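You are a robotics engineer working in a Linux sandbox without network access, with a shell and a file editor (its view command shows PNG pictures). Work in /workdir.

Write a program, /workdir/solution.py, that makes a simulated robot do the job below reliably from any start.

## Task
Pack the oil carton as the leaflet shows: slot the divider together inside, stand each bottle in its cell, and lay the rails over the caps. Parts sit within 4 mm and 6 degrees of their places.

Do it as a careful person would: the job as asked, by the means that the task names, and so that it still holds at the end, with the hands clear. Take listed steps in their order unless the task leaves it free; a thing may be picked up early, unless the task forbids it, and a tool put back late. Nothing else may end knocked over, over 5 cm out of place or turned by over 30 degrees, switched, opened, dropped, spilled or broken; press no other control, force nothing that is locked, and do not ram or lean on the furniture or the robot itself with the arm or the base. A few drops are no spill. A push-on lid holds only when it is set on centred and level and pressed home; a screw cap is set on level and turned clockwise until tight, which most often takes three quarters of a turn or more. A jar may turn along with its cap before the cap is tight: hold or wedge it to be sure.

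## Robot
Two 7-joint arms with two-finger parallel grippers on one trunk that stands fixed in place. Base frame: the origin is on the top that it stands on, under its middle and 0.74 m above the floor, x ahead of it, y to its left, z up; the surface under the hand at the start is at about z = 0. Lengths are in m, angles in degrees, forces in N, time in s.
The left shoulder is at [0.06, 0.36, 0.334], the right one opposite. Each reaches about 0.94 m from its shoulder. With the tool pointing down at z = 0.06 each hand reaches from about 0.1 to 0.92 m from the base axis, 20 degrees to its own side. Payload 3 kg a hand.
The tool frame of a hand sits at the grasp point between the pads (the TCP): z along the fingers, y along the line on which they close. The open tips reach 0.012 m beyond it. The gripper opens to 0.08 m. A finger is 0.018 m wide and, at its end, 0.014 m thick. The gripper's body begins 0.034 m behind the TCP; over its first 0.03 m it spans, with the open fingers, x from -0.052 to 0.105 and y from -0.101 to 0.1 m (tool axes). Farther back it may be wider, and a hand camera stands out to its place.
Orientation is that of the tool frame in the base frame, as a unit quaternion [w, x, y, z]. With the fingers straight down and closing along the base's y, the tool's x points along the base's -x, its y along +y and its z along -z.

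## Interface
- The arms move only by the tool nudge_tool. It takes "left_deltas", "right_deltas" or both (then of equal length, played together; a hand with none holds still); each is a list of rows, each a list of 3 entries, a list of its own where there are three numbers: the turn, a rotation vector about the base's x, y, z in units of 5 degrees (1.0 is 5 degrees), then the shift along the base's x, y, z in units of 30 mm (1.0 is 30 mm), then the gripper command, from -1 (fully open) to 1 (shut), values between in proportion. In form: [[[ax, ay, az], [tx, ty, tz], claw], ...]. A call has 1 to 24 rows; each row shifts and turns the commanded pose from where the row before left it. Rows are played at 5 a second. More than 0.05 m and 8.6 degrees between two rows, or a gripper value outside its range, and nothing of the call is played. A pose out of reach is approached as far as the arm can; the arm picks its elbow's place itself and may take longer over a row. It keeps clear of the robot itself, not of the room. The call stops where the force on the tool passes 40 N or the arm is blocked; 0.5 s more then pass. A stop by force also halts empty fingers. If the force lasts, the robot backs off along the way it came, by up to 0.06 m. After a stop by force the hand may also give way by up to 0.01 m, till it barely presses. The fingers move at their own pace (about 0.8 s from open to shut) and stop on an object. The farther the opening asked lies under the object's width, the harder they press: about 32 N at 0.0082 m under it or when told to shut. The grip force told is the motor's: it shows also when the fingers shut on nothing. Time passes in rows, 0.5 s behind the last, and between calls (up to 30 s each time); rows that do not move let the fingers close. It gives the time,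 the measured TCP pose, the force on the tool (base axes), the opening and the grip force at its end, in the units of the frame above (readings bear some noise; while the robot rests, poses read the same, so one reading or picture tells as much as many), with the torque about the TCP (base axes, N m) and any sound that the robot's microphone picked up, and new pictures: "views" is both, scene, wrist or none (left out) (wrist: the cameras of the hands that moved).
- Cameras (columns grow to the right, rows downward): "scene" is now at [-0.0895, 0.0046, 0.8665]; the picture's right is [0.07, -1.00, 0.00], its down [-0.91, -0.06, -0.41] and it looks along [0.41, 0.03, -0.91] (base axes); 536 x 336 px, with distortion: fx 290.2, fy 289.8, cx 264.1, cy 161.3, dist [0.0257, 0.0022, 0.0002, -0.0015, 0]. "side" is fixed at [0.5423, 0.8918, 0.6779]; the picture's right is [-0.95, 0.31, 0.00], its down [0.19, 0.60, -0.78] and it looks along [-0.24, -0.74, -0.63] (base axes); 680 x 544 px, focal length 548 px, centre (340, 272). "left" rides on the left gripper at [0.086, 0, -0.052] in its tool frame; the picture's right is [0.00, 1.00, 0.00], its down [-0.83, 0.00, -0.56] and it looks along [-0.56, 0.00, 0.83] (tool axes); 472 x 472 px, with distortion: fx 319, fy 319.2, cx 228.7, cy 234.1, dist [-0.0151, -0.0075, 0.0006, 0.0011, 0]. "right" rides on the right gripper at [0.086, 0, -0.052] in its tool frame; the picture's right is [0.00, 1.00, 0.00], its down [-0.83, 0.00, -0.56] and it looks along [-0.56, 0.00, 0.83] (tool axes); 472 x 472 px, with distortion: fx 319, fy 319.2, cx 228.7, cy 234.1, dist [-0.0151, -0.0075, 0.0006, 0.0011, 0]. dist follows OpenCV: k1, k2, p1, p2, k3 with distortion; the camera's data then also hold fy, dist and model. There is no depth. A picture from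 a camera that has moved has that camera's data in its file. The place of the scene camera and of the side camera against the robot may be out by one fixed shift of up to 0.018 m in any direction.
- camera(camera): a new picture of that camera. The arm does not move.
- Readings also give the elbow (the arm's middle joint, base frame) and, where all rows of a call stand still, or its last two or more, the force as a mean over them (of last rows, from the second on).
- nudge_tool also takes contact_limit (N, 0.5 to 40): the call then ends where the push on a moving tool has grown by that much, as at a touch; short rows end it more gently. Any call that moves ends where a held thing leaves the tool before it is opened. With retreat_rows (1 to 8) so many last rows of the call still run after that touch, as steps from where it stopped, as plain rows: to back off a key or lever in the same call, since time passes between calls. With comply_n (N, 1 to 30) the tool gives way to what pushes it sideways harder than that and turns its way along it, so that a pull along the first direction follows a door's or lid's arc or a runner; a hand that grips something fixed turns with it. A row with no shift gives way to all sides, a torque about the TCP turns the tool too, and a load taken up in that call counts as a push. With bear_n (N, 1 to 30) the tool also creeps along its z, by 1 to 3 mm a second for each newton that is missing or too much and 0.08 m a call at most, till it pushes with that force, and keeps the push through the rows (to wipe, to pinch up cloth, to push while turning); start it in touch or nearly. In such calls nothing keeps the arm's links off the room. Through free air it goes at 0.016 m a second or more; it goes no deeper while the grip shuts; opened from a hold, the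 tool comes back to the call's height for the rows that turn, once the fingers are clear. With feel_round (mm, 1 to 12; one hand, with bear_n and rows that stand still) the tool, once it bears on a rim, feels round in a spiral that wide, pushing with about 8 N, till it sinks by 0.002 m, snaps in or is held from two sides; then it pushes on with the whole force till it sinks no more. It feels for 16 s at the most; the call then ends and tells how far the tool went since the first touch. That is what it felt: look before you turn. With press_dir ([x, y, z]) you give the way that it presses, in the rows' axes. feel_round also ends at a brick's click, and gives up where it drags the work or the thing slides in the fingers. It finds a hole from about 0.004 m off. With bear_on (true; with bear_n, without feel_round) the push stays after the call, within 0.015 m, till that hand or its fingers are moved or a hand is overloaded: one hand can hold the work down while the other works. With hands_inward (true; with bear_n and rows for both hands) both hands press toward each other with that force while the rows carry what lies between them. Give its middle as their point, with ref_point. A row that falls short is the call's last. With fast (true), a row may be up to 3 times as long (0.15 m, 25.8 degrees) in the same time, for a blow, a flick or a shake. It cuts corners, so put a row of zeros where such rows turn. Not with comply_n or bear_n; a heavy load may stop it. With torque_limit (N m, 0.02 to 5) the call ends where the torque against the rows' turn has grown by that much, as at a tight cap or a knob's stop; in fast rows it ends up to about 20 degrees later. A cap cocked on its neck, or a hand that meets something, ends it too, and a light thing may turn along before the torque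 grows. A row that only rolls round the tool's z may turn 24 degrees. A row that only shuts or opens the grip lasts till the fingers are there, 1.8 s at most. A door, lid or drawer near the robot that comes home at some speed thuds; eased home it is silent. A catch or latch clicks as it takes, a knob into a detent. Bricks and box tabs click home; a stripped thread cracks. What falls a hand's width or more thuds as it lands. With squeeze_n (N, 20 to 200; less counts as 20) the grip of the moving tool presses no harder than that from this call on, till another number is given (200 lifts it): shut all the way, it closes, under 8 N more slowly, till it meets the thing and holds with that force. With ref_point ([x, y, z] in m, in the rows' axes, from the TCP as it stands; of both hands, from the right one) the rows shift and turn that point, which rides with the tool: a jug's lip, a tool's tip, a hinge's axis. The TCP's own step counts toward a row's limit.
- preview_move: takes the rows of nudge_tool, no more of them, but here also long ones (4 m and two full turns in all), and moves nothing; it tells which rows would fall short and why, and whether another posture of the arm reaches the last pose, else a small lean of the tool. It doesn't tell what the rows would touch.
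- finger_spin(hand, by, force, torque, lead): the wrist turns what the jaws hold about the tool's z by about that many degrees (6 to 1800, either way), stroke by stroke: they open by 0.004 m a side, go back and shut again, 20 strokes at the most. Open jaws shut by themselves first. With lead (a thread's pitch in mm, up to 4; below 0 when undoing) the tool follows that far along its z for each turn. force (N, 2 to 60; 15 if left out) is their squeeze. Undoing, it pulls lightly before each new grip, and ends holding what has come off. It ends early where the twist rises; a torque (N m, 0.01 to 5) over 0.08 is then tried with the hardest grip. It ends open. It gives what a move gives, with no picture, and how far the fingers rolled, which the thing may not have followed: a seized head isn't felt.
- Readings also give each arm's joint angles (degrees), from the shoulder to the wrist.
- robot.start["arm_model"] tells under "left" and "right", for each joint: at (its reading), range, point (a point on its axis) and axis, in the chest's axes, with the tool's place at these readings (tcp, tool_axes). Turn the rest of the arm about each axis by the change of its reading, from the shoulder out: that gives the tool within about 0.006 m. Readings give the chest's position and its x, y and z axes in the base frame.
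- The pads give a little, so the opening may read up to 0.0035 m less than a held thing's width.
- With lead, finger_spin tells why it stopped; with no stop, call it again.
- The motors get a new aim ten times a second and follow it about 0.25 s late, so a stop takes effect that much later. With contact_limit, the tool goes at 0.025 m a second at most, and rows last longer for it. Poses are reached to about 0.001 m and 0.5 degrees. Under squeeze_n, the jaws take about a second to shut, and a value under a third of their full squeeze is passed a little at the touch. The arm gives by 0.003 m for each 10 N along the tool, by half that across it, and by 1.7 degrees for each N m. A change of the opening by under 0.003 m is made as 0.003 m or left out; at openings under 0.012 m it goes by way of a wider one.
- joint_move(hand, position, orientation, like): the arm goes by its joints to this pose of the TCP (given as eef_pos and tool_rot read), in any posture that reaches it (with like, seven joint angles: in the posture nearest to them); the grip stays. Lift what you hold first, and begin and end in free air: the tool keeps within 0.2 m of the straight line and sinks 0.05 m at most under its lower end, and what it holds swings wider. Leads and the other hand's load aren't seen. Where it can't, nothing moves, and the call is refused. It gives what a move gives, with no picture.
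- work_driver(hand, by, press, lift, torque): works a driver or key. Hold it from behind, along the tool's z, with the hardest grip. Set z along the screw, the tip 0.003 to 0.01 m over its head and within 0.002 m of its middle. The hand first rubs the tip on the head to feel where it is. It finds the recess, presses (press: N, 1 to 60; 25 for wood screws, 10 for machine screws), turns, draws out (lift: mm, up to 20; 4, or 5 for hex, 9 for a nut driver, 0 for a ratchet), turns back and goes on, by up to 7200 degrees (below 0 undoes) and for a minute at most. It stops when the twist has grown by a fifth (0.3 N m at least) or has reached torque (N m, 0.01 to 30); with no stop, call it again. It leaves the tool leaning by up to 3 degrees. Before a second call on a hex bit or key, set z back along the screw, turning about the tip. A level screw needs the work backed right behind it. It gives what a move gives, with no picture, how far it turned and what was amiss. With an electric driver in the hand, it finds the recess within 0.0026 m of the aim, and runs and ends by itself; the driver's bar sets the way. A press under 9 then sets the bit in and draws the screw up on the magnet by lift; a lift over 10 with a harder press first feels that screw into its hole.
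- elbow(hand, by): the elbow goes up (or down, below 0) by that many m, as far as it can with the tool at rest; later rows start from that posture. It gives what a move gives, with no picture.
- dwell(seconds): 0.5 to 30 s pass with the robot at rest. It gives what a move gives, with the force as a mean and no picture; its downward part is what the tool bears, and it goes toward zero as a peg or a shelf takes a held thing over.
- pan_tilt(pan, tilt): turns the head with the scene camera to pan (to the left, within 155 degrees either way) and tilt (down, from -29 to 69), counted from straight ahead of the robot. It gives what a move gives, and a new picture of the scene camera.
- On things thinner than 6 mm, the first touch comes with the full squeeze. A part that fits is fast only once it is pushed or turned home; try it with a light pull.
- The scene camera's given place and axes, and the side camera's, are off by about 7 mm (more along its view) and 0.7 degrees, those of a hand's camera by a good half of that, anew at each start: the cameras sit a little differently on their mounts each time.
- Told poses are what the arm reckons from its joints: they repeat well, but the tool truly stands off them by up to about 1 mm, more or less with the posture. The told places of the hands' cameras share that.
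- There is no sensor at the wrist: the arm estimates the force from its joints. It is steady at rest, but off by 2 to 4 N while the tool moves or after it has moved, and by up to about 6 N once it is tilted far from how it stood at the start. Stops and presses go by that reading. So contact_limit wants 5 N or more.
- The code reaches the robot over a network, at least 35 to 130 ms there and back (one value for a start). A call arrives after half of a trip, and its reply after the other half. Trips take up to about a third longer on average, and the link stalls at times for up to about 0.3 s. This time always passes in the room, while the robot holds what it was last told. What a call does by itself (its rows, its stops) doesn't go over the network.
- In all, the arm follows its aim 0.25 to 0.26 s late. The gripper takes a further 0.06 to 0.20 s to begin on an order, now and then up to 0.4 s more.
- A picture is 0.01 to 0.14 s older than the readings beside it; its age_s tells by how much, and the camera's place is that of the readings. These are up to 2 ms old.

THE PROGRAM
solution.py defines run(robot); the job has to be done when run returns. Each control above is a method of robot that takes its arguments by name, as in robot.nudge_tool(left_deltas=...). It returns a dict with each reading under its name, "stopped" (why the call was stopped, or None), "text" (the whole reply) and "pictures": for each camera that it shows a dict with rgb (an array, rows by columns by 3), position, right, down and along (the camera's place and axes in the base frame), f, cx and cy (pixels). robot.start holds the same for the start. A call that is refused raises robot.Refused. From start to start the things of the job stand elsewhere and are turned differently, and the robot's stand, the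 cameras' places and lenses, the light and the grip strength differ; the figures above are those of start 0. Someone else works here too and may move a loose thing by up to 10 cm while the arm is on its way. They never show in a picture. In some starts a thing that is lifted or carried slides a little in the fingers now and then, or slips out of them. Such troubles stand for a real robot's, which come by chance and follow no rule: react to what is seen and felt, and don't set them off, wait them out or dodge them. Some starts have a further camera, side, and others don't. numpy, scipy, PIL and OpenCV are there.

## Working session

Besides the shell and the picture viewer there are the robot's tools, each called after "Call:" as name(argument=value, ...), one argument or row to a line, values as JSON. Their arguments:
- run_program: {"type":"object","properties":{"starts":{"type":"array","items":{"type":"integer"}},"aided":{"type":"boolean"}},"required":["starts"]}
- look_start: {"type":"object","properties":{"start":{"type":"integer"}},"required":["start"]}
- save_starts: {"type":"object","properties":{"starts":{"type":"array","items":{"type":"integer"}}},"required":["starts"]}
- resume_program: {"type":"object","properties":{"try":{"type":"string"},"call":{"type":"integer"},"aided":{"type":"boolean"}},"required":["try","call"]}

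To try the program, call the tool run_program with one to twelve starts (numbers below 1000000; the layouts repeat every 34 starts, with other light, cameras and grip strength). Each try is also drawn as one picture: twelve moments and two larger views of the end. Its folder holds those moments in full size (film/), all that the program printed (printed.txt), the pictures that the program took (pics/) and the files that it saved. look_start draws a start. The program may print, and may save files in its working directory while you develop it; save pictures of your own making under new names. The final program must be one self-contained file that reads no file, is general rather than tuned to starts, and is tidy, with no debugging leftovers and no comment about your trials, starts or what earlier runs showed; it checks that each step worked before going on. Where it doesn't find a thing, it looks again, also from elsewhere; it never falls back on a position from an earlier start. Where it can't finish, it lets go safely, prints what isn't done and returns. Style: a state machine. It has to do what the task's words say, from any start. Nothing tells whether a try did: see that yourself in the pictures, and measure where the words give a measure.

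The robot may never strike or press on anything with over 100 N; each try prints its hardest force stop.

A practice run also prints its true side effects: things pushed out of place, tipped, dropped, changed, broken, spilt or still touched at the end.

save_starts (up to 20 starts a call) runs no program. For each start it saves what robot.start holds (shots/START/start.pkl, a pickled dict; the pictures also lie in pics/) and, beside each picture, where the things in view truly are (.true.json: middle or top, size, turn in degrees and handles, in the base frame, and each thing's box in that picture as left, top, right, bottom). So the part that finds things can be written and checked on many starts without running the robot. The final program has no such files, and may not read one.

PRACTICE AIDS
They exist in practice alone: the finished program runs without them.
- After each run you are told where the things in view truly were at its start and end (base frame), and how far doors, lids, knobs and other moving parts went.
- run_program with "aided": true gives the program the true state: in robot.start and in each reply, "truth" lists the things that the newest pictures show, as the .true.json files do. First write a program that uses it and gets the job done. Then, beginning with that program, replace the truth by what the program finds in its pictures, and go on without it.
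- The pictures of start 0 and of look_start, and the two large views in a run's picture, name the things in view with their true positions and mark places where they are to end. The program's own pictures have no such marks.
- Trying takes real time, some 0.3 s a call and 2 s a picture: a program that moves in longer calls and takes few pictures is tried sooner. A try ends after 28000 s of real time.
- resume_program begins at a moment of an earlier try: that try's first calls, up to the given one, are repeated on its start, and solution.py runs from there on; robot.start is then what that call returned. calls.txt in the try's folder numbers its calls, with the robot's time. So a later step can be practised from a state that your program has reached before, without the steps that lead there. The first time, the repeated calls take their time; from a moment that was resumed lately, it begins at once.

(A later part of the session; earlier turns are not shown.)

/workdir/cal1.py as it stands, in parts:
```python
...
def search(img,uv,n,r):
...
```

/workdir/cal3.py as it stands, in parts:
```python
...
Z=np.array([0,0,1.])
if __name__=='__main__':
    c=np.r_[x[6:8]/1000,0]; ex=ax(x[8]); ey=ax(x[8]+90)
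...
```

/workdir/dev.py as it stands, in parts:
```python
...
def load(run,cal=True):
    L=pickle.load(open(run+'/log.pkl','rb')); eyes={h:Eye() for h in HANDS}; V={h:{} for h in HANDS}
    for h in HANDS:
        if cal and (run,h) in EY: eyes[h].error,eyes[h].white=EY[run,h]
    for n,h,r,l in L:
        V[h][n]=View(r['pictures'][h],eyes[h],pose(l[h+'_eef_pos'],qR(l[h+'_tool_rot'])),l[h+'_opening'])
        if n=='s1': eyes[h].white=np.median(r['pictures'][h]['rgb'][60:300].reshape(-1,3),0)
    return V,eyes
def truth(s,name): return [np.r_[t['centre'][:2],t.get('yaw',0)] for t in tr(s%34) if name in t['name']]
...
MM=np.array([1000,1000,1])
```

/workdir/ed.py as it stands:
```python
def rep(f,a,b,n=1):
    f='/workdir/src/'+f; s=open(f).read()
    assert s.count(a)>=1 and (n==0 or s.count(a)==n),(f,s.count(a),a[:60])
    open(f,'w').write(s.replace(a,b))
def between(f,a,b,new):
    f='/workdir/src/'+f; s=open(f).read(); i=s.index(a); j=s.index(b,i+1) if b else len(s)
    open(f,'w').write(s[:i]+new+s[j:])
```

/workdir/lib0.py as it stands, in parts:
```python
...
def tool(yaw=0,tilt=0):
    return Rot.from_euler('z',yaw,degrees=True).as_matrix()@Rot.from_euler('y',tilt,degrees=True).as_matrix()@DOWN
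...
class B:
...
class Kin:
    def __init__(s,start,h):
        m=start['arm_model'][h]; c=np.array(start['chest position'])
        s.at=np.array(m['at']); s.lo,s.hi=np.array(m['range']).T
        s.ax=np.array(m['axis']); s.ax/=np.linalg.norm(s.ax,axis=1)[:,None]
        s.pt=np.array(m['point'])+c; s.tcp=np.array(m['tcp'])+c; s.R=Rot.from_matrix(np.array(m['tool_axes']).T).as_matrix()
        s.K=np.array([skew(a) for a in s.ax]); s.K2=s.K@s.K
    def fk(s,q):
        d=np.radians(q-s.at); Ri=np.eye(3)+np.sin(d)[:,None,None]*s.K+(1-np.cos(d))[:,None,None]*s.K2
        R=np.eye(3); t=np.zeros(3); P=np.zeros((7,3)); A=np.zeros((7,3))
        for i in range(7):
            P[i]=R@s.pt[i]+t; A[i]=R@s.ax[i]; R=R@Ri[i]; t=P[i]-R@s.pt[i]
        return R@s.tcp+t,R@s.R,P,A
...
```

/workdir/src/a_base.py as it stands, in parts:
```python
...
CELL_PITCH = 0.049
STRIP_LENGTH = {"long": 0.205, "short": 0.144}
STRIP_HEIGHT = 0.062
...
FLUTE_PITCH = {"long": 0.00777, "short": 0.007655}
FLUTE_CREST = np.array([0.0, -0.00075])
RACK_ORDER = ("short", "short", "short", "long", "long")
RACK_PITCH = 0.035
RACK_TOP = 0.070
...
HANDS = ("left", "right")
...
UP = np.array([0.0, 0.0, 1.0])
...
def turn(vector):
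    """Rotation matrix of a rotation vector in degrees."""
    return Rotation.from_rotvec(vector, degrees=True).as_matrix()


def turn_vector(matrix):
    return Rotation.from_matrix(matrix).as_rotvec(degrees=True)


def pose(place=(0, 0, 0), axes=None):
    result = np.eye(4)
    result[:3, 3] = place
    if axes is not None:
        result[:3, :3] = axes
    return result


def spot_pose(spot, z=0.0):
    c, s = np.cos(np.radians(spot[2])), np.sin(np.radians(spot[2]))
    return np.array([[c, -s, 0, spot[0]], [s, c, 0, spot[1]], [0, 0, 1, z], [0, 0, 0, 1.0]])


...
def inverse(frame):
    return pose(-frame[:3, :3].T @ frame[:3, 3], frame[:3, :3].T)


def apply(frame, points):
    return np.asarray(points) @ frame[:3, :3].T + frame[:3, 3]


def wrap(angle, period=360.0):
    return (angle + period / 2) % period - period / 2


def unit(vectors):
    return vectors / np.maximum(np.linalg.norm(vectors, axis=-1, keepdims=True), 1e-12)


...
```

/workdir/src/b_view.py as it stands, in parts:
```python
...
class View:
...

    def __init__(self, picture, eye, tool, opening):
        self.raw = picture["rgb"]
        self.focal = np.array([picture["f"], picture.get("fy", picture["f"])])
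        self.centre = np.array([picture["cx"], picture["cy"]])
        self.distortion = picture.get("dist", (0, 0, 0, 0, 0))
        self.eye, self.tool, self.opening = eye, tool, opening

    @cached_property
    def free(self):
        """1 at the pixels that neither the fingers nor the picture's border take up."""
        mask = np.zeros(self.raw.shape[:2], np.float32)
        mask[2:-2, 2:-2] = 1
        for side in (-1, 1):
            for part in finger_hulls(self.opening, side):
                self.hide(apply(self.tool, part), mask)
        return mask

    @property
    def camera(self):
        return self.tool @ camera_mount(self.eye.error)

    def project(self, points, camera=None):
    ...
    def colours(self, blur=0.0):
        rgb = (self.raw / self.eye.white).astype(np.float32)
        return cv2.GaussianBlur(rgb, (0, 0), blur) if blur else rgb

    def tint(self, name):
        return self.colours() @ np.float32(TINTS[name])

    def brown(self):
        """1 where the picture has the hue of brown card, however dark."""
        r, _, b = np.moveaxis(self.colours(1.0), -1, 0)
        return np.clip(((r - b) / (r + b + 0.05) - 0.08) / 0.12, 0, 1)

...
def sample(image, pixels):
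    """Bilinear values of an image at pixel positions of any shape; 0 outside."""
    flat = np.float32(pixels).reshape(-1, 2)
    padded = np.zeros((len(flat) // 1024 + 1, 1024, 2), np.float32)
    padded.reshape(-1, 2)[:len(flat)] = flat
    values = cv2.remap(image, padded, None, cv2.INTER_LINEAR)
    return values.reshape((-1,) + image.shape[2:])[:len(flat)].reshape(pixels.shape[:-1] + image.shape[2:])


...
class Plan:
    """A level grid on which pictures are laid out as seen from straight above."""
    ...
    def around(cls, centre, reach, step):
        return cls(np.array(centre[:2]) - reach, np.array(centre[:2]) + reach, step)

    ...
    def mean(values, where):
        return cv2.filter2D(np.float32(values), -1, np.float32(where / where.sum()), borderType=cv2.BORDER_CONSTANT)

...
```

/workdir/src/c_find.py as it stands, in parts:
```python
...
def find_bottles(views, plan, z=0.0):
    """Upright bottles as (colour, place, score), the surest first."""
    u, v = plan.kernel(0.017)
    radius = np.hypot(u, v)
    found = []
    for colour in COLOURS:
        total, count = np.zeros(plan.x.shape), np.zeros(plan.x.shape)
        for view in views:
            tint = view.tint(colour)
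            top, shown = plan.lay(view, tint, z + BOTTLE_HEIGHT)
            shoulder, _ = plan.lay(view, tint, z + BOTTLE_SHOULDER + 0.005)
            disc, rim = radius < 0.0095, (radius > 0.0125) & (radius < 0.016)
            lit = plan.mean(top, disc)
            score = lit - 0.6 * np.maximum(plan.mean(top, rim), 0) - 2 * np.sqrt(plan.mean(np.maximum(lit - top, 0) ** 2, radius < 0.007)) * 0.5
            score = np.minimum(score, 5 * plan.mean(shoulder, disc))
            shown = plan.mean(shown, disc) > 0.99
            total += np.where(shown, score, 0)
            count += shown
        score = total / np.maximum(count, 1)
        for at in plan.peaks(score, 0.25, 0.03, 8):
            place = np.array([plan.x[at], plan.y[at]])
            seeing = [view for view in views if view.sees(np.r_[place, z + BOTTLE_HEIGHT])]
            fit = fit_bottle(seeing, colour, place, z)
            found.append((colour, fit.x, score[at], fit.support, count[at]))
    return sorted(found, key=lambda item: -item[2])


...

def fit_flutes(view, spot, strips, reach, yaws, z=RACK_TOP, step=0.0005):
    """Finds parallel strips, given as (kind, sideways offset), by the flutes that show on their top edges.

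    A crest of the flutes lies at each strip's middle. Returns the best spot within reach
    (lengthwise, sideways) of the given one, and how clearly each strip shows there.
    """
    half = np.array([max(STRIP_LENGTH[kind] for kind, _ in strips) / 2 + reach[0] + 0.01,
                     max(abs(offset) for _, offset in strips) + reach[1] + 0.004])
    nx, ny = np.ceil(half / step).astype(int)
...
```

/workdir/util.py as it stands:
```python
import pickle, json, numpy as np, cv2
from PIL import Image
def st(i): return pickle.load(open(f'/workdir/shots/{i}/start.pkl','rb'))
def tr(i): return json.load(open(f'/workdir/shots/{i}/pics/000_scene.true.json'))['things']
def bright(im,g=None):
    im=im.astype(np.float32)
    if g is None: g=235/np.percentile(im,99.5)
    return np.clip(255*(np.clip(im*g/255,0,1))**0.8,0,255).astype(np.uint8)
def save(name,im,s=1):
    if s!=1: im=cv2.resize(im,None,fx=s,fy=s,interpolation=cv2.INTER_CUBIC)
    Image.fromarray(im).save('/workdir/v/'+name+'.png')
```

```bash
cd /workdir && python - <<'E'
from ed import *
rep('c_find.py',"""score = lit - 0.6 * np.maximum(plan.mean(top, rim), 0) - 2 * np.sqrt(plan.mean(np.maximum(lit - top, 0) ** 2, radius < 0.007)) * 0.5
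""","""score = lit - 0.5 * np.maximum(plan.mean(top, rim), 0)
""")
E
cat > t3.py <<'E'
from dev import *
import time
for s in S:
    V,eyes=load(f'runs/005_start{s}'); vs=[V[h][k] for h in HANDS for k in ('s0','s1','s2')]
    t=time.time(); B=find_bottles(vs,Plan(*TABLE,.002)); t1=time.time()
    T=[(t['name'].split()[0],np.array(t['centre'][:2])) for t in tr(s%34) if 'bottle' in t['name']]
    err=[min((np.linalg.norm(b[1]-p) for b in B if b[0]==c),default=9)*1000 for c,p in T]
    print(s,'B',len(B),'maxerr %.1f'%max(err),' '.join('%s%.2f/%.1f/%d'%(b[0][0],b[2],b[3],b[4]) for b in B[9:15]),[sum(b[0]==c for b in B[:12]) for c in COLOURS],'minsup %.2f'%min(b[3] for b in B[:12]))
    # single close views
    for h in HANDS:
        for k in ('c0','c1','rack','pre0'):
            if k not in V[h]: continue
            v=V[h][k]; b2=find_bottles([v],Plan.around(v.tool[:3,3],.25,.0015)); o=[]
            for b in b2:
                d=min((np.linalg.norm(a[1]-b[1]) for a in B[:12] if a[0]==b[0]),default=9)*1000
                if d>1.5 or b[2]<.5 or b[3]<.7: o.append('%s%.2f/%.1f:%.0f'%(b[0][0],b[2],b[3],d))
            if s<44: print('    ',h[0],k,len(b2),' '.join(o))
E
python t3.py
```

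```text
35 B 12 maxerr 1.4 g0.75/0.8/2 g0.74/0.8/3 o0.72/0.8/3 [4, 4, 4] minsup 0.73
     l c0 1 b0.37/0.4:27
     l c1 5 b0.28/0.2:37 b0.28/0.2:53
     l rack 5 g0.52/0.3:18 o0.29/0.3:669 o0.29/0.2:393 o0.28/0.3:634 o0.26/0.4:618
     l pre0 2 o0.30/0.1:598
     r c0 5 b0.72/0.3:6 b0.33/0.2:44 g0.29/0.5:29 g0.26/0.3:46
     r c1 2 b0.67/0.3:14 b0.40/0.4:21
37 B 15 maxerr 1.4 o0.75/0.8/3 g0.74/0.9/1 o0.58/0.8/2 o0.30/0.3/2 o0.26/0.2/3 o0.25/0.3/3 [4, 4, 4] minsup 0.75
     l c0 4 b0.49/0.4:27 b0.43/0.2:7 b0.34/0.2:33
     l c1 5 b0.72/0.5:6 b0.54/0.4:30 b0.43/0.5:28 b0.32/0.4:39 g0.25/0.2:72
     l rack 6 o0.31/0.2:563 o0.30/0.4:531 o0.27/0.4:465 o0.27/0.2:548 o0.25/0.3:498 o0.25/0.2:534
     l pre0 0 
     r c0 6 b0.65/0.4:4 b0.35/0.4:29 o0.29/0.2:357 b0.29/0.2:32 o0.27/0.1:329
     r c1 2 b0.26/0.2:49
38 B 15 maxerr 1.4 o0.82/0.9/3 g0.82/0.8/1 o0.75/0.9/2 g0.27/0.2/1 o0.27/0.2/3 o0.26/0.3/3 [4, 4, 4] minsup 0.81
     l c0 4 g0.79/0.3:22 b0.48/0.5:17
     l c1 6 g0.57/0.3:21 b0.39/0.3:57 o0.32/0.4:72
     l rack 9 o0.40/0.4:609 o0.38/0.3:578 o0.36/0.2:600 o0.34/0.2:590 o0.32/0.2:585 o0.31/0.2:433 b0.30/0.3:51 o0.30/0.4:350 o0.28/0.4:387
     l pre0 6 b0.45/0.3:34 o0.29/0.4:298 o0.28/0.2:322 o0.28/0.4:336 o0.27/0.2:349
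     r c0 5 g0.76/0.4:15 g0.30/0.4:24 o0.28/0.3:56
     r c1 4 g0.25/0.4:34
40 B 15 maxerr 2.7 b0.82/0.9/2 g0.81/0.9/2 g0.65/1.0/2 o0.27/0.4/2 o0.26/0.2/2 o0.26/0.3/1 [4, 4, 4] minsup 0.78
     l c0 2 b0.51/0.2:23 o0.29/0.3:106
     l c1 2 b0.44/0.3:50 o0.42/0.3:31
     l rack 4 b0.34/0.3:37 o0.28/0.3:357 o0.25/0.2:344
     l pre0 6 b0.42/0.3:47 o0.38/0.0:29 o0.29/0.3:60 o0.28/0.2:292
     r c0 2 b0.40/0.2:47 o0.30/0.4:122
     r c1 2 o0.33/0.4:110 o0.32/0.2:88
43 B 14 maxerr 1.3 o0.73/0.9/2 g0.71/1.0/4 o0.69/1.0/3 o0.26/0.1/1 g0.25/0.3/1 [4, 4, 4] minsup 0.79
     l c0 2 b0.45/0.3:19 g0.26/0.3:43
     l c1 2 g0.42/0.1:34
     l rack 1 o0.27/0.3:521
     l pre0 2 o0.31/0.3:143 o0.29/0.4:156
     r c0 4 o0.29/0.4:51 o0.29/0.2:125
     r c1 5 g0.34/0.3:27 o0.32/0.2:112 o0.30/0.3:111 b0.26/0.3:34
45 B 17 maxerr 1.1 b0.74/0.9/4 o0.73/1.0/2 g0.64/0.9/3 o0.31/0.4/1 o0.29/0.4/1 o0.28/0.3/1 [4, 4, 4] minsup 0.80
46 B 16 maxerr 1.6 g0.76/0.9/3 g0.75/0.8/3 o0.75/1.0/2 o0.30/0.4/1 o0.27/0.1/1 o0.26/0.2/1 [4, 4, 4] minsup 0.80
58 B 12 maxerr 1.5 g0.75/0.8/3 g0.74/1.0/1 o0.73/0.9/4 [4, 4, 4] minsup 0.70
62 B 19 maxerr 1.1 g0.74/0.9/4 o0.74/1.0/2 g0.70/1.0/2 o0.40/0.5/1 b0.36/0.3/1 g0.34/0.4/1 [4, 4, 4] minsup 0.73
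63 B 18 maxerr 2.1 b0.80/0.9/3 g0.80/0.9/4 g0.63/0.9/2 o0.32/0.4/1 o0.29/0.4/1 o0.28/0.2/1 [4, 4, 4] minsup 0.74
66 B 19 maxerr 2.1 o0.82/0.8/4 o0.80/0.9/2 b0.77/0.7/1 o0.28/0.3/2 o0.27/0.2/3 o0.27/0.2/3 [4, 4, 4] minsup 0.62
67 B 12 maxerr 1.6 g0.79/1.0/1 g0.74/0.9/2 b0.65/1.0/2 [4, 4, 4] minsup 0.77
```

```bash
cd /workdir && cat > t3.py <<'E'
from dev import *
import time
def rays(view,px):
    K=np.array([[view.focal[0],0,view.centre[0]],[0,view.focal[1],view.centre[1]],[0,0,1]])
    n=cv2.undistortPoints(np.float64(px).reshape(-1,1,2),K,np.float64(view.distortion)).reshape(-1,2)
    return unit(np.c_[n,np.ones(len(n))])@view.camera[:3,:3].T
ims=[]
for s in S:
    V,eyes=load(f'runs/005_start{s}'); vs=[V[h][k] for h in HANDS for k in ('s0','s1','s2')]
    t=time.time(); sift=cv2.SIFT_create(contrastThreshold=0.02); F=[]
    for v in vs:
        g=np.uint8(np.clip(v.colours().mean(-1)*170,0,255)); k,d=sift.detectAndCompute(g,np.uint8(v.free)); F.append((rays(v,[a.pt for a in k]),d))
    P=[]
    for i,j in itertools.combinations(range(6),2):
        a,b=vs[i].camera[:3,3],vs[j].camera[:3,3]
        if np.linalg.norm(a-b)<.1: continue
        m=[x for x,y in cv2.BFMatcher().knnMatch(F[i][1],F[j][1],k=2) if x.distance<.85*y.distance]
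        u,w=F[i][0][[x.queryIdx for x in m]],F[j][0][[x.trainIdx for x in m]]; n=np.cross(u,w); nn=(n*n).sum(1)
        pa=a+u*((np.cross(b-a,w)*n).sum(1)/nn)[:,None]; pb=b+w*((np.cross(b-a,u)*n).sum(1)/nn)[:,None]
        P.append(((pa+pb)/2)[np.linalg.norm(pa-pb,axis=1)<.002])
    P=np.vstack(P); P=P[(P[:,0]>.4)&(P[:,0]<.8)&(P[:,2]>.005)&(P[:,2]<.33)&(abs(P[:,1])<.8)]
    rng=np.random.default_rng(0); best=None
    for _ in range(300):
        q=P[rng.choice(len(P),3,replace=False)]; n=unit(np.cross(q[1]-q[0],q[2]-q[0])); ok=abs((P-q[0])@n)<.003
        if .3<abs(n[2])<.9 and (best is None or ok.sum()>best.sum()): best=ok
    Q=P[best]; c=Q.mean(0); n=np.linalg.svd(Q-c)[2][2]; n*=np.sign(n[2]); yaw=np.degrees(np.arctan2(-n[1],-n[0])); sl=np.degrees(np.arccos(n[2]))
    foot=c[0]-c[2]/np.tan(np.radians(sl))
    print(s,len(P),best.sum(),'yaw %.1f slope %.1f foot %.3f'%(yaw,sl,foot),Q.min(0),Q.max(0),'%.1f'%(time.time()-t))
    if s in (35,37,38,46,62,67):
        Y,U=np.meshgrid(np.arange(.45,-.45,-.0015),np.arange(.4,-.03,-.0015)); ey=np.cross(UP,n); ey=unit(ey)*np.sign(ey[1]); eu=np.cross(ey,n); eu*=np.sign(eu[2])
        o=c-eu*c[2]/eu[2]; o=o-ey*o[1]/ey[1]; G=o+Y[...,None]*ey+U[...,None]*eu; a=0;w=0
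        for v in vs: u=v.project(G); f=sample(v.free,u)[...,None]; a=a+sample(v.colours(),u)*f; w=w+f
        im=np.uint8(np.clip(a/np.maximum(w,1e-3)*170,0,255))
        for y in np.arange(-.4,.41,.1):
            for u in (0,.1,.2,.3): cv2.circle(im,(int((.45-y)/.0015),int((.4-u)/.0015)),2,(255,0,0),-1)
        ims.append(im)
save('a',np.vstack([np.hstack(ims[i:i+2]) for i in (0,2,4)]))
E
python t3.py
```

```text
35 38 21 yaw -0.9 slope 56.9 foot 0.518 [ 0.52 -0.08  0.01] [0.58 0.22 0.09] 0.4
37 51 44 yaw 1.6 slope 59.5 foot 0.527 [ 0.53 -0.1   0.01] [0.59 0.24 0.1 ] 0.3
38 39 31 yaw 2.0 slope 61.0 foot 0.521 [ 0.53 -0.12  0.01] [0.57 0.21 0.09] 0.4
40 32 23 yaw 0.2 slope 58.0 foot 0.527 [ 0.54 -0.15  0.02] [0.58 0.19 0.08] 0.3
43 30 24 yaw 3.3 slope 61.1 foot 0.521 [ 0.54 -0.02  0.02] [0.57 0.22 0.08] 0.3
45 37 28 yaw -1.3 slope 59.2 foot 0.480 [ 0.49 -0.01  0.01] [0.55 0.24 0.12] 0.5
46 43 27 yaw -0.5 slope 59.5 foot 0.480 [ 0.48 -0.05  0.01] [0.55 0.2  0.12] 0.4
58 37 30 yaw -2.3 slope 59.3 foot 0.524 [ 0.52 -0.11  0.01] [0.58 0.21 0.1 ] 0.4
62 29 24 yaw -0.2 slope 62.2 foot 0.511 [ 0.52 -0.18  0.01] [0.55 0.01 0.07] 0.4
63 44 30 yaw 1.5 slope 60.5 foot 0.480 [0.49 0.   0.03] [0.55 0.22 0.12] 0.4
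66 35 17 yaw -2.6 slope 51.7 foot 0.518 [ 0.53 -0.09  0.01] [0.58 0.05 0.08] 0.6
67 42 38 yaw -0.6 slope 59.2 foot 0.521 [ 0.54 -0.09  0.03] [0.58 0.21 0.09] 0.3
```

View /workdir/v/a.png

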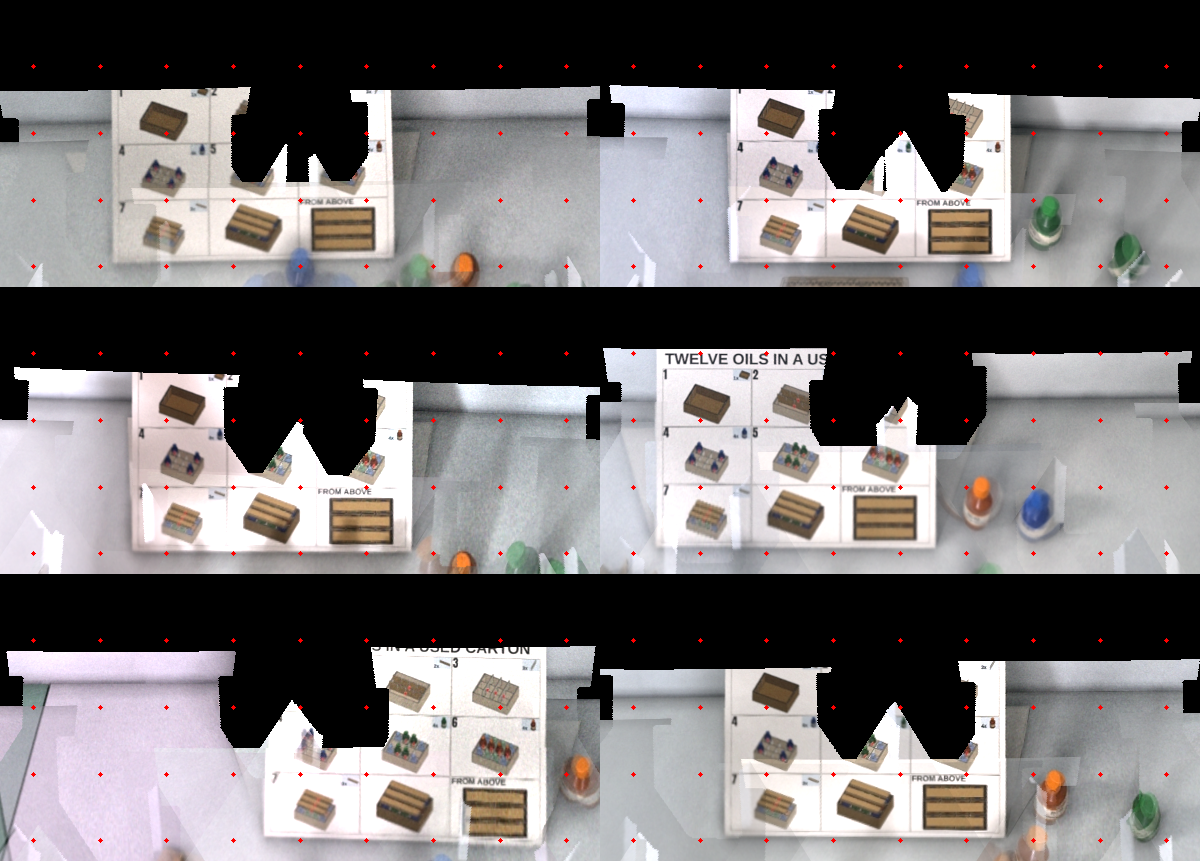

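```bash
cd /workdir && cat > t3.py <<'E'
from dev import *
def ruler(view,o,ex,ey,xr,yr,S=2,lab=50):
    X,Y=np.meshgrid(np.arange(xr[0],xr[1],1/S),np.arange(yr[1],yr[0],-1/S))
    im=sample(bright(view.raw),view.project(np.array(o)+(X[...,None]*ex+Y[...,None]*ey)/1000)).copy()
    for a in range(-1000,1000,lab):
        for b in range(-1000,1000,lab): cv2.circle(im,(int((a-xr[0])*S),int((yr[1]-b)*S)),1,(255,0,0),-1)
        cv2.putText(im,str(a),(int((a-xr[0])*S)-10,10),0,.35,(255,0,0),1); cv2.putText(im,str(a),(0,int((yr[1]-a)*S)+4),0,.35,(255,0,0),1)
    return im
if __name__=='__main__':
  X,Y=np.eye(3)[:2]
  ims=[]
  for s in (35,37,43,46,62,67):
    V,eyes=load(f'runs/005_start{s}'); ims.append(ruler(V['left']['s2'],[0,0,0.01],-Y,X,(-440,110),(-150,200),S=.85))
    print(s,st(s%34)['chest position'],st(s%34)['pictures']['scene']['position'])
  top=np.vstack([np.hstack(ims[:3]),np.hstack(ims[3:])])
  L=pickle.load(open('runs/006_start2/log.pkl','rb')); print([(n,h,np.round(l[h+'_eef_pos'],2)) for n,h,r,l in L])
  b=np.hstack([bright(r['pictures'][h]['rgb']) for n,h,r,l in L[-3:]])[:,:top.shape[1]]
  save('a',np.vstack([top,b]))
  print(st(0)['arm_model']['left'])
E
python t3.py
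```

```text
35 [-0.0001, 0.0, 0.3338] [0.31 0.84 0.88]
37 [0.0001, -0.0, 0.3338] [0.25 0.76 0.76]
43 [-0.0, 0.0, 0.334] [0.13 1.02 0.98]
46 [-0.0, 0.0, 0.3338] [-0.15 -0.26  0.93]
62 [-0.0002, 0.0001, 0.3342] [0.45 0.69 0.72]
67 [0.0001, 0.0001, 0.334] [0.25 0.84 0.81]
[('mast', 'left', array([0.14, 0.02, 0.38])), ('mast', 'left', array([0.14, 0.16, 0.4 ])), ('mast', 'left', array([0.03, 0.15, 0.32]))]
{'at': [22.27, 22.97, 6.47, 96.99, -2.85, 60.28, 29.7], 'range': [[-164.0, 164.0], [-99.0, 99.0], [-164.0, 164.0], [6.0, 174.0], [-164.0, 164.0], [-33.0, 179.0], [-209.0, 119.0]], 'point': [[0.06, 0.36, 0.0], [0.06, 0.36, 0.0], [0.1741, 0.3133, 0.291], [0.2404, 0.276, 0.259], [0.5676, 0.0944, 0.1397], [0.5676, 0.0944, 0.1397], [0.6439, 0.0509, 0.0326]], 'axis': [[0.0, 0.0, -1.0], [0.379, 0.9254, 0.0], [-0.3611, 0.1479, -0.9207], [0.4726, 0.8802, -0.044], [-0.754, 0.4297, 0.4969], [0.4947, 0.8691, -0.0008], [0.0016, 0.0, 1.0]], 'slides': [False, False, False, False, False, False, False], 'tcp': [0.6438, 0.0509, -0.0674], 'tool_axes': [[-1.0, -0.0009, 0.0016], [-0.0009, 1.0, 0.0], [-0.0016, 0.0, -1.0]]}
```

View /workdir/v/a.png

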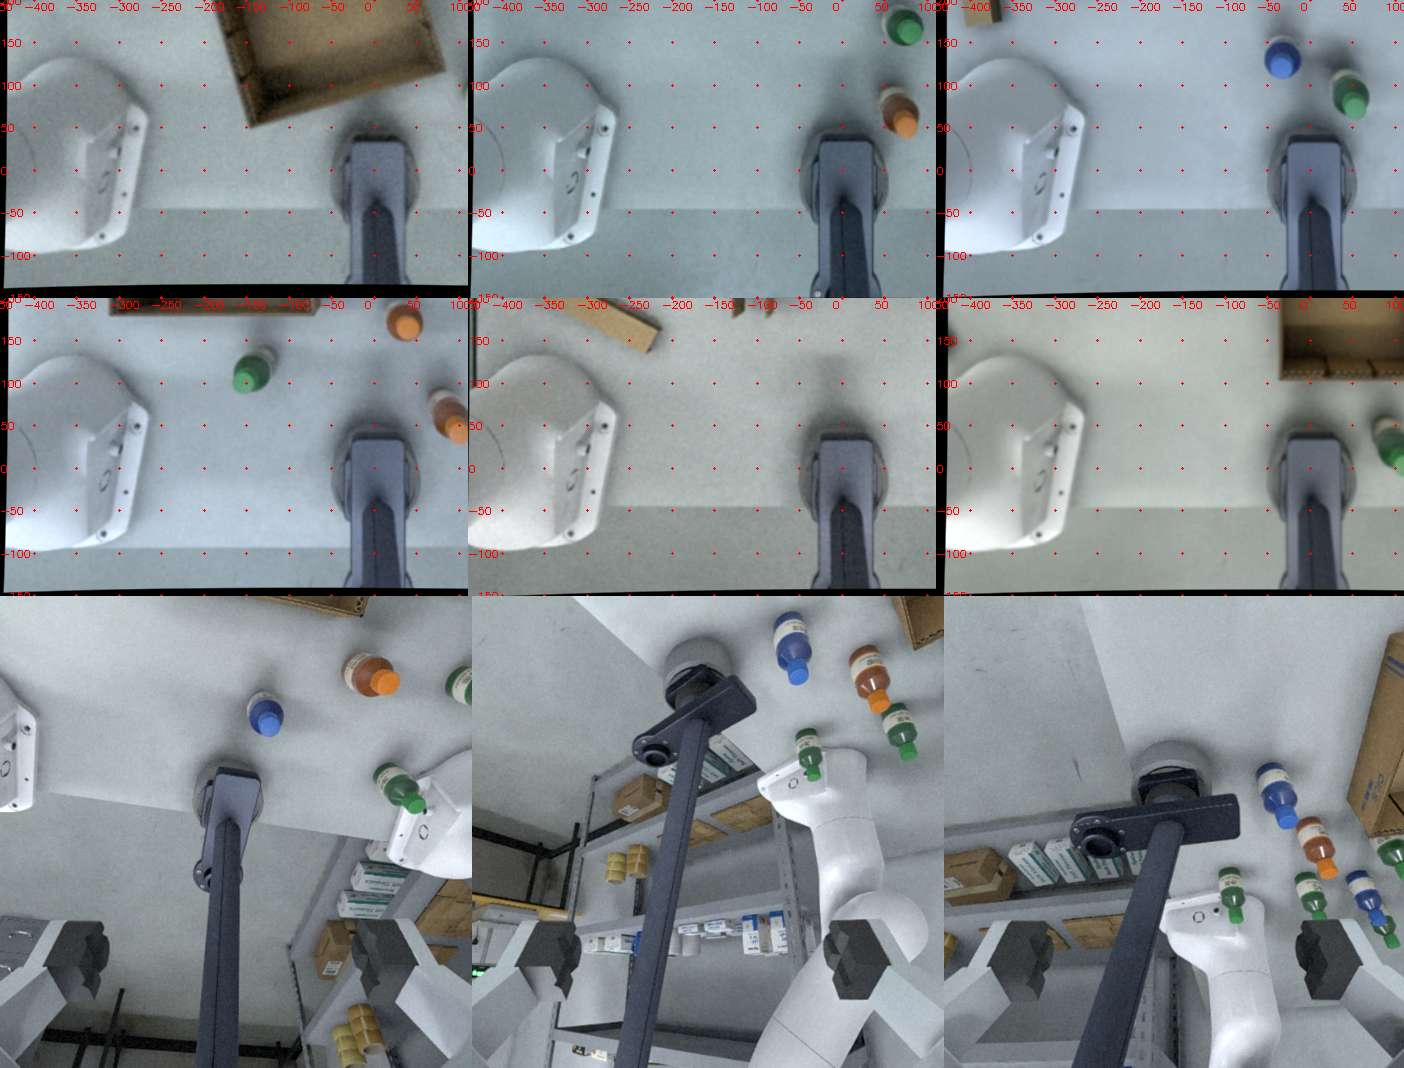

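```bash
cd /workdir && head -12 runs/005_start35/out.txt | cut -c1-230; cat > t4.py <<'E'
import re,glob,numpy as np
from lib0 import Kin
from util import st
rows=[]
for f in sorted(glob.glob('runs/005_start*/out.txt')):
    s=int(re.search(r'start(\d+)',f).group(1)); last={}; K={h:Kin(st(s%34),h) for h in ('left','right')}
    for l in open(f).read().replace('\n ',' ').split('\n'):
        w=l.split()
        if not w or w[0] not in('left','right'): continue
        m=[x for x in re.findall(r'\[([-\d., ]+)\]',l) if x.count(',')==6]
        if not m: continue
        q=np.array(eval(m[-1]))
        if w[1]=='jm' and w[0] in last:
            a=last[w[0]]; P=np.array([K[w[0]].fk(a+(q-a)*t)[0] for t in np.linspace(0,1,21)])
            rows.append((float(w[3]),abs(q-a).max(),int(abs(q-a).argmax()),np.linalg.norm(np.diff(P,axis=0),axis=1).sum(),min(P[0,2],P[-1,2])-P[:,2].min(),s,w[0][0]))
        last[w[0]]=q
rows.sort(key=lambda r:r[1])
for r in rows[::5]+[r for r in rows if r[0]>4]: print('dt %.1f dq %.0f j%d len %.2f sink %.3f %d %s'%r)
E
python t4.py
```

```text
left t 1.4 err [-0.6 -0.4  0.1] [-0.   -0.11  0.11] F [-0.4, -0.6, 1.9] op 0.0801 0.0 q [25.9, -7.7, 5.3, 114.4, 0.6, 73.2, 31.0]
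right t 2.5 err [-0.4  0.2  0.1] [-0.   -0.23 -0.  ] F [2.6, 0.4, -1.6] op 0.0801 0.1 q [1.3, -38.7, 3.7, 141.5, 2.5, 77.1, 3.8]
left jm dt 2.6 None err [-0.5  0.   0.4] [ 0.34 -0.11  0.  ] q [-34. -38. -10. 136.  -6.  81. -41.] 0.0 [-33.1, -38.4, -10.7, 136.4, -6.8, 81.3, -40.4] F [1.2, 1.7, 0.3]
right jm dt 1.6 None err [ 0.2 -0.2  0.3] [ 0.19 -0.39 -0.18] q [-18. -15.  -4. 114. -14. 112. -23.] 0.0 [-17.5, -14.8, -5.0, 114.6, -14.0, 111.3, -23.3] F [-0.8, 1.1, -2.5]
right jm dt 2.4 None err [-0.6 -1.1  0.7] [-0.07 -0.06 -0.22] q [  7.  -4.   2. 103.   6. 115.  10.] 0.0 [5.7, -4.2, 3.5, 102.8, 5.9, 114.9, 10.2] F [-1.9, 0.5, -2.4]
right jm dt 2.3 None err [ 0.4 -0.5  0. ] [ 0.03 -0.17  0.11] q [ 33. -12.   9. 113.  25. 104.  42.] 0.0 [31.8, -12.5, 10.3, 113.4, 24.6, 104.5, 42.0] F [1.2, -1.6, -3.5]
right jm dt 2.3 None err [-0.7 -0.5 -0.6] [ 0.06  0.12 -0.04] q [ 47.   7.  15. 126.  21.  75.  32.] 0.0 [40.4, 6.9, 21.3, 125.8, 20.4, 75.1, 32.0] F [0.8, -2.3, -1.8]
right jm dt 2.7 None err [-0.4 -0.  -0.2] [ 0.27 -0.06  0.05] q [ 59.  -8.  19. 143. -18.  56. -50.] 0.0 [57.5, -8.7, 20.9, 143.1, -17.6, 55.7, -50.7] F [1.0, 0.3, -1.0]
right jm dt 3.6 None err [-0.8 -0.5  0.1] [ 0.11 -0.23 -0.11] q [-34. -38. -10. 136.  -6.  81. -41.] 0.0 [-33.0, -38.2, -10.9, 136.2, -6.6, 81.5, -40.6] F [2.1, -0.3, -1.8]
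left jm dt 1.6 None err [ 0.5  0.2 -0.1] [0.14 0.08 0.08] q [-18. -15.  -4. 114. -14. 112. -23.] 0.0 [-17.7, -14.6, -4.7, 114.5, -14.3, 111.6, -23.3] F [-0.1, -0.9, 0.4]
left jm dt 1.6 None err [-0.  -0.7 -0.2] [-0.14 -0.03 -0.08] q [  7.  -4.   2. 103.   6. 115.  10.] 0.0 [6.4, -4.0, 3.0, 102.7, 6.0, 114.9, 10.1] F [-0.9, -0.3, 0.8]
left jm dt 1.6 None err [-0.2 -0.3  0.2] [-0.03 -0.28 -0.11] q [ 33. -12.   9. 113.  25. 104.  42.] 0.0 [31.9, -12.5, 10.4, 113.4, 24.6, 104.4, 42.2] F [1.8, 1.7, 0.2]
dt 1.4 dq 22 j6 len 0.14 sink 0.000 40 l
dt 1.5 dq 26 j1 len 0.14 sink 0.000 62 l
dt 1.7 dq 28 j6 len 0.26 sink 0.000 37 l
dt 2.3 dq 29 j5 len 0.26 sink 0.000 35 r
dt 2.3 dq 30 j5 len 0.10 sink 0.000 43 l
dt 1.7 dq 30 j5 len 0.10 sink 0.000 67 l
dt 2.4 dq 32 j6 len 0.31 sink 0.001 62 r
dt 1.6 dq 32 j6 len 0.31 sink 0.001 46 r
dt 1.9 dq 32 j6 len 0.31 sink 0.001 43 r
dt 2.4 dq 32 j6 len 0.31 sink 0.001 67 r
dt 1.9 dq 32 j6 len 0.31 sink 0.001 40 r
dt 1.8 dq 33 j6 len 0.09 sink 0.001 58 l
dt 2.5 dq 33 j6 len 0.30 sink 0.001 40 l
dt 1.6 dq 33 j6 len 0.30 sink 0.001 58 l
dt 1.9 dq 33 j6 len 0.30 sink 0.001 43 r
dt 1.6 dq 34 j6 len 0.30 sink 0.001 46 r
dt 2.5 dq 34 j6 len 0.30 sink 0.001 43 l
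dt 2.1 dq 34 j0 len 0.31 sink 0.002 38 r
dt 1.7 dq 36 j5 len 0.34 sink 0.000 66 r
dt 2.0 dq 38 j5 len 0.08 sink 0.000 67 l
dt 2.1 dq 41 j5 len 0.10 sink 0.000 40 l
dt 2.0 dq 45 j6 len 0.41 sink 0.000 63 l
dt 2.4 dq 56 j0 len 0.15 sink 0.000 37 l
dt 3.2 dq 65 j6 len 0.61 sink 0.000 43 l
dt 2.4 dq 68 j6 len 0.60 sink 0.000 37 l
dt 3.6 dq 72 j0 len 0.69 sink 0.000 58 r
dt 3.2 dq 75 j0 len 0.10 sink 0.000 45 l
dt 3.2 dq 78 j0 len 0.78 sink 0.000 43 r
dt 3.7 dq 83 j6 len 0.23 sink 0.008 43 l
dt 3.6 dq 85 j6 len 0.05 sink 0.007 67 l
dt 2.8 dq 85 j6 len 0.22 sink 0.008 62 l
dt 3.2 dq 87 j2 len 0.20 sink 0.000 46 l
dt 3.0 dq 89 j6 len 0.05 sink 0.005 58 l
dt 3.6 dq 90 j0 len 0.87 sink 0.000 35 r
dt 3.2 dq 96 j6 len 0.87 sink 0.002 62 l
dt 4.3 dq 118 j0 len 0.32 sink 0.000 45 l
```

```bash
cd /workdir && python - <<'E'
from ed import *
between('c_find.py','def fit_flutes(',None,'''def flute_scores(view, kind, frames, reach, masked=True):
    """How well the flutes on a strip's top edge match the picture.

    The flutes are a wave with a crest at the strip's middle. Rows of the result belong to
    the frames, columns to lengthwise shifts of up to reach.
    """
    n, r = round(STRIP_LENGTH[kind] / 2 / FLUTE_STEP), round(reach / FLUTE_STEP)
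    period = round(FLUTE_PITCH[kind] / FLUTE_STEP) | 1
    x = np.arange(-n - r - period, n + r + period + 1) * FLUTE_STEP
    crests = frames[:, :3] @ (*FLUTE_CREST, STRIP_HEIGHT, 1)
    pixels = view.project(crests[:, None] + x[:, None] * frames[:, None, :3, 0])
    light = sample(view.log_light, pixels)
    seen = np.float32(cv2.blur(sample(view.free if masked else np.ones_like(view.free), pixels), (period, 1)) > 0.99)
    ripple = cv2.blur(light - cv2.blur(light, (period, 1)), (3, 1)) * seen
    ripple /= np.sqrt(cv2.blur(ripple ** 2, (period, 1)) + 0.08 ** 2)
    x = np.arange(-n, n + 1) * FLUTE_STEP
    fluted = np.float32([np.abs(x[:, None] - TOP_SLOTS[kind]).min(1, initial=1) > 0.005])
    wave = fluted * np.float32(np.cos(2 * np.pi * x / FLUTE_PITCH[kind]))
    score = 2 * cv2.filter2D(ripple, -1, wave) - 0.4 * cv2.filter2D(seen, -1, fluted)
    return score[:, n + period:-n - period] / fluted.sum()


def moved_frames(frame, moves):
    """The strip's frame after moves (sideways, up, pitch, yaw) about the middle of its top edge."""
    steps = np.tile(np.eye(4), (len(moves), 1, 1))
    steps[:, :3, :3] = turn(np.c_[np.zeros(len(moves)), moves[:, 2:]])
    steps[:, :3, 3] = np.c_[np.zeros(len(moves)), moves[:, :2]] + STRIP_HEIGHT * (UP - steps[:, :3, 2])
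    return frame @ steps


def fit_strip(view, kind, frame, reach, masked=True):
    """The strip's frame within reach (lengthwise, sideways, up, pitch, yaw) of the given one, and its score."""
    steps = np.array([0.0007, 0.001, 0.8, 0.5])
    counts = np.ceil(np.array(reach[1:]) / steps)
    move = np.zeros(4)
    for _ in range(5):
        moves = move + np.array(list(itertools.product(*(np.arange(-c, c + 1) for c in counts)))) * steps
        frames = moved_frames(frame, moves)
        scores = flute_scores(view, kind, frames, reach[0], masked)
        rows, best = np.arange(len(moves)), scores[:, 1:-1].argmax(1) + 1
        shift, rise = summit(*(scores[rows, best + k] for k in (-1, 0, 1)))
        i = (scores[rows, best] + rise).argmax()
        move, counts, steps = moves[i], np.minimum(counts, 2), steps / 2
    return frames[i] @ pose(((best[i] + shift[i] - scores.shape[1] // 2) * FLUTE_STEP, 0, 0)), scores[i, best[i]] + rise[i]


def summit(before, peak, after):
    """Place and extra height of the top of the parabola through three values."""
    slope = (after - before) / 2
    place = np.clip(-slope / np.minimum(before - 2 * peak + after, -1e-9), -1, 1)
    return place, slope * place / 2


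def rack_frame(spot, index):
    return spot_pose(spot, RACK_TOP - STRIP_HEIGHT) @ pose((0, (index - 2) * RACK_PITCH, 0))


def fit_rack(view, spot, indices, reach=0.04, turn_reach=14):
    """The rack's spot from the strips that stand in it, and how clearly they show."""
    step = 0.0007
    r, pitch = round(reach / step), round(RACK_PITCH / step)
    best = (-np.inf, spot)
    for yaw in spot[2] + np.arange(-turn_reach, turn_reach + 0.1, 0.7):
        total = 0
        for kind in {RACK_ORDER[i] for i in indices}:
            rows = [(i - 2) * pitch for i in indices if RACK_ORDER[i] == kind]
            frames = np.tile(rack_frame((*spot[:2], yaw), 2), (max(rows) - min(rows) + 2 * r + 1, 1, 1))
            frames[:, :3, 3] += np.arange(min(rows) - r, max(rows) + r + 1)[:, None] * step * frames[0, :3, 1]
            scores = flute_scores(view, kind, frames, reach)
            total = total + sum(scores[row - min(rows):][:2 * r + 1] for row in rows) / len(indices)
        j, i = np.unravel_index(total.argmax(), total.shape)
        if total[j, i] > best[0]:
            centre = apply(spot_pose((*spot[:2], yaw)), ((i - total.shape[1] // 2) * FLUTE_STEP, (j - r) * step, 0))
            best = (total[j, i], np.r_[centre[:2], yaw])
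    return best[1], best[0]


def leaflet_frame(foot):
    """Frame at the middle of the leaflet's foot: x up its face, z out of it."""
    return pose((*foot, 0), turn([0, -LEAFLET_LEAN, 0]))


def find_leaflet(views):
    """Middle of the leaflet's foot, from its three by three brown drawings on white."""
    plan = Plan((0.40, -0.45), (0.66, 0.45), 0.005)
    feet = np.stack([plan.x, plan.y, 0 * plan.x], -1)[..., None, :]

    def brownness(places):
        points = feet + apply(leaflet_frame((0, 0)), [(u, y, 0) for u, y in places])
        total = count = 0
        for view in views:
            pixels = view.project(points)
            shown = sample(view.free, pixels)
            total, count = total + (sample(cv2.blur(view.brown(), (15, 15)), pixels) * shown).sum(-1), count + shown.sum(-1)
        return total / (count + 2)

    rows, columns = (0.052, 0.137, 0.22), (-0.135, 0, 0.135)
    gaps = list(itertools.product(rows, (-0.2, -0.068, 0.068, 0.2))) + list(itertools.product((0.005, 0.1), columns))
    score = brownness(itertools.product(rows, columns)) - brownness(gaps)
    at = np.unravel_index(score.argmax(), score.shape)
    return np.array([plan.x[at], plan.y[at]]), score[at]

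''')
rep('a_base.py','RACK_ORDER','FLUTE_STEP = 0.0005\nTOP_SLOTS = {"long": (-CELL_PITCH, 0.0, CELL_PITCH), "short": ()}\nRACK_ORDER')
rep('a_base.py','TABLE = ','LEAFLET = np.array([0.315, 0.42])\nLEAFLET_LEAN = 60.0\nTABLE = ')
rep('b_view.py','    def tint(','''    @cached_property
    def log_light(self):
        return np.log(self.colours(0.7).mean(-1) + 0.1)

    def tint(''')
E
cat > t3.py <<'E'
from dev import *
import time
def rel(a,b):
    d=inverse(a)@b; top=apply(d,(0,0,STRIP_HEIGHT))-UP*STRIP_HEIGHT; return np.r_[top*1000,turn_vector(d[:3,:3])[1:]]
for s in S:
    V,eyes=load(f'runs/005_start{s}'); vs=[V[h][k] for h in HANDS for k in ('s0','s1','s2')]; L=V['left']
    T=np.array(sorted(truth(s,'strip'),key=lambda t:t[1])); T[:,2]=wrap(T[:,2],180); g=T.mean(0)
    t=time.time(); sp,sc=fit_rack(L['rack'],g+[.01,-.02,5],range(5)); t1=time.time()
    print(s,find_leaflet(vs),(sp-g)*MM,'%.2f %.1fs'%(sc,t1-t))
    for i in (4,0):
        if f'grip{i}' not in L: continue
        k=RACK_ORDER[i]; f,sc=fit_strip(L[f'pre{i}'],k,rack_frame(sp,i),(.012,.005,0,0,2))
        f2,sc2=fit_strip(L[f'near{i}'],k,f,(.012,.002,0,0,1))
        v=L[f'grip{i}']; t=time.time(); f3,sc3=fit_strip(v,k,f,(.012,.002,.006,8,0),False); t1=time.time()
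        u=L[f'up{i}']; fu=u.tool@inverse(v.tool)@f3; f4,sc4=fit_strip(u,k,fu,(.012,.001,.006,8,0),False)
        print('   ',i,'%.2f'%sc,rel(rack_frame(sp,i),f)[[0,1,4]],'near %.2f'%sc2,rel(f,f2)[[0,1,4]],'grip %.2f'%sc3,rel(f,f3)[:4],'up %.2f'%sc4,rel(fu,f4)[:4],'%.1f'%(t1-t))
E
python t3.py
```

```text
35 (array([0.53, 0.08]), np.float32(0.72189766)) [0.38 0.51 0.1 ] 0.75 1.6s
    0 0.85 [ 0.08 -0.57 -0.06] near 0.92 [ 0.1  -0.35  0.  ] grip 0.78 [ 0.44  0.57  0.56 -0.15] up 0.77 [-0.1   0.    0.06  0.05] 0.2
37 (array([0.53, 0.05]), np.float32(0.72052854)) [ 1.12 -0.99  0.1 ] 0.85 1.2s
    4 0.82 [-0.85 -0.18  0.44] near 0.91 [ 0.24 -0.   -0.03] grip 0.44 [ 3.05  2.67  0.26 -2.5 ] up 0.49 [-1.96 -0.    0.31  1.65] 0.2
    0 0.94 [ 0.4   2.19 -0.19] near 0.95 [-0.45 -0.17 -0.06] grip 0.74 [ 1.1  -2.23  1.25 -0.15] up 0.74 [0.01 0.09 0.   0.  ] 0.2
38 (array([0.53, 0.05]), np.float32(0.7051994)) [ 0.19 -0.79 -0.6 ] 0.81 1.3s
    4 0.78 [-0.2   0.48  0.41] near 0.84 [ 0.15 -0.18 -0.12] grip 0.45 [ 0.53  0.39  0.07 -0.35] up 0.44 [-0.03 -0.04 -0.12  0.15] 0.2
    0 0.88 [0.62 1.75 0.25] near 0.95 [0.22 0.31 0.22] grip 0.71 [ 0.56 -0.66  0.06 -0.05] up 0.70 [ 0.11  0.04 -0.06 -0.05] 0.2
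40 (array([0.54, 0.02]), np.float32(0.62582445)) [0.18 0.64 0.1 ] 0.83 1.3s
    4 0.86 [ 0.45 -0.7  -0.19] near 0.86 [-0.34  0.26  0.  ] grip 0.55 [ 0.43  0.22 -0.25 -0.25] up 0.65 [ 0.31 -0.04 -4.21  4.8 ] 0.2
    0 0.94 [ 3.23 -0.78 -0.72] near 0.97 [ 1.15 -0.57 -0.19] grip 0.75 [0.87 0.22 0.81 0.3 ] up 0.72 [-0.35  0.    0.19  0.2 ] 0.2
43 (array([0.52, 0.12]), np.float32(0.61796784)) [ 0.46 -0.03  0.1 ] 0.86 1.2s
    0 0.94 [-0.31 -0.13 -0.03] near 0.95 [ 0.29 -0.04  0.  ] grip 0.75 [-7.28  0.   -0.03 -0.25] up 0.76 [-7.46 -0.   -0.14 -0.1 ] 0.1
45 (array([0.49, 0.15]), np.float32(0.5864127)) [ 0.6  -0.87 -0.6 ] 0.80 1.3s
    0 0.85 [-0.09  1.22  0.41] near 0.93 [-0.15  0.44 -0.09] grip 0.79 [-8.42  0.44  0.48  0.3 ] up 0.85 [-7.44  0.04 -0.21 -0.15] 0.2
46 (array([0.49, 0.16]), np.float32(0.5403839)) [ 0.32 -0.41  0.1 ] 0.84 1.3s
    4 0.80 [ 0.29 -0.31 -0.19] near 0.85 [0.57 0.04 0.06] grip 0.60 [ 0.11  1.23  0.25 -0.6 ] up 0.60 [ 0.24 -0.04 -0.25  0.25] 0.2
    0 0.90 [0.05 0.66 0.09] near 0.92 [-7.43 -0.08 -0.06] grip 0.93 [ 0.13 -0.09 -0.    0.2 ] up 0.93 [ 0.05  0.   -0.12 -0.05] 0.2
58 (array([0.53, 0.05]), np.float32(0.66744494)) [ 0.56 -0.45  0.1 ] 0.82 1.3s
    0 0.92 [-0.48  0.31 -0.31] near 0.95 [0.24 0.39 0.03] grip 0.82 [-7.03  0.18 -0.48 -0.35] up 0.80 [7.42 0.04 0.17 0.15] 0.2
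62 (array([ 0.52, -0.16]), np.float32(0.5548521)) [-0.03 -0.42  0.1 ] 0.83 1.3s
    4 0.82 [ 0.77  0.26 -0.22] near 0.87 [-0.55  0.18 -0.03] grip 0.53 [ 0.34  0.48  0.   -0.15] up 0.53 [ 0.09 -0.    0.   -0.1 ] 0.3
    0 0.93 [0.49 0.57 0.  ] near 0.96 [-0.04  0.22 -0.41] grip 0.79 [-7.05  0.04 -0.13 -0.05] up 0.79 [ 7.65  0.04  0.01 -0.05] 0.1
63 (array([0.48, 0.18]), np.float32(0.556018)) [ 0.62 -0.12  0.1 ] 0.87 1.3s
66 (array([0.53, 0.06]), np.float32(0.71185505)) [ 0.02 -0.16  0.8 ] 0.85 1.3s
    4 0.82 [ 0.29  0.13 -0.31] near 0.82 [-0.09 -0.    0.09] grip 0.84 [-0.02 -0.35 -0.44 -0.25] up 0.81 [ 0.04  0.04 -0.    0.05] 0.2
    0 0.92 [-0.08 -0.44 -0.34] near 0.95 [-0.04 -0.39 -0.03] grip 0.69 [ 0.1   0.22  0.13 -0.25] up 0.69 [-0.2  -0.    0.13  0.05] 0.1
67 (array([0.53, 0.06]), np.float32(0.70615447)) [ 0.97 -0.42  0.1 ] 0.81 1.3s
    0 0.87 [ 0.15 -0.31  0.25] near 0.93 [ 0.23  0.17 -0.03] grip 0.65 [-6.92  1.49 -0.17 -0.4 ] up 0.66 [-7.56  0.   -0.07 -0.05] 0.2
```

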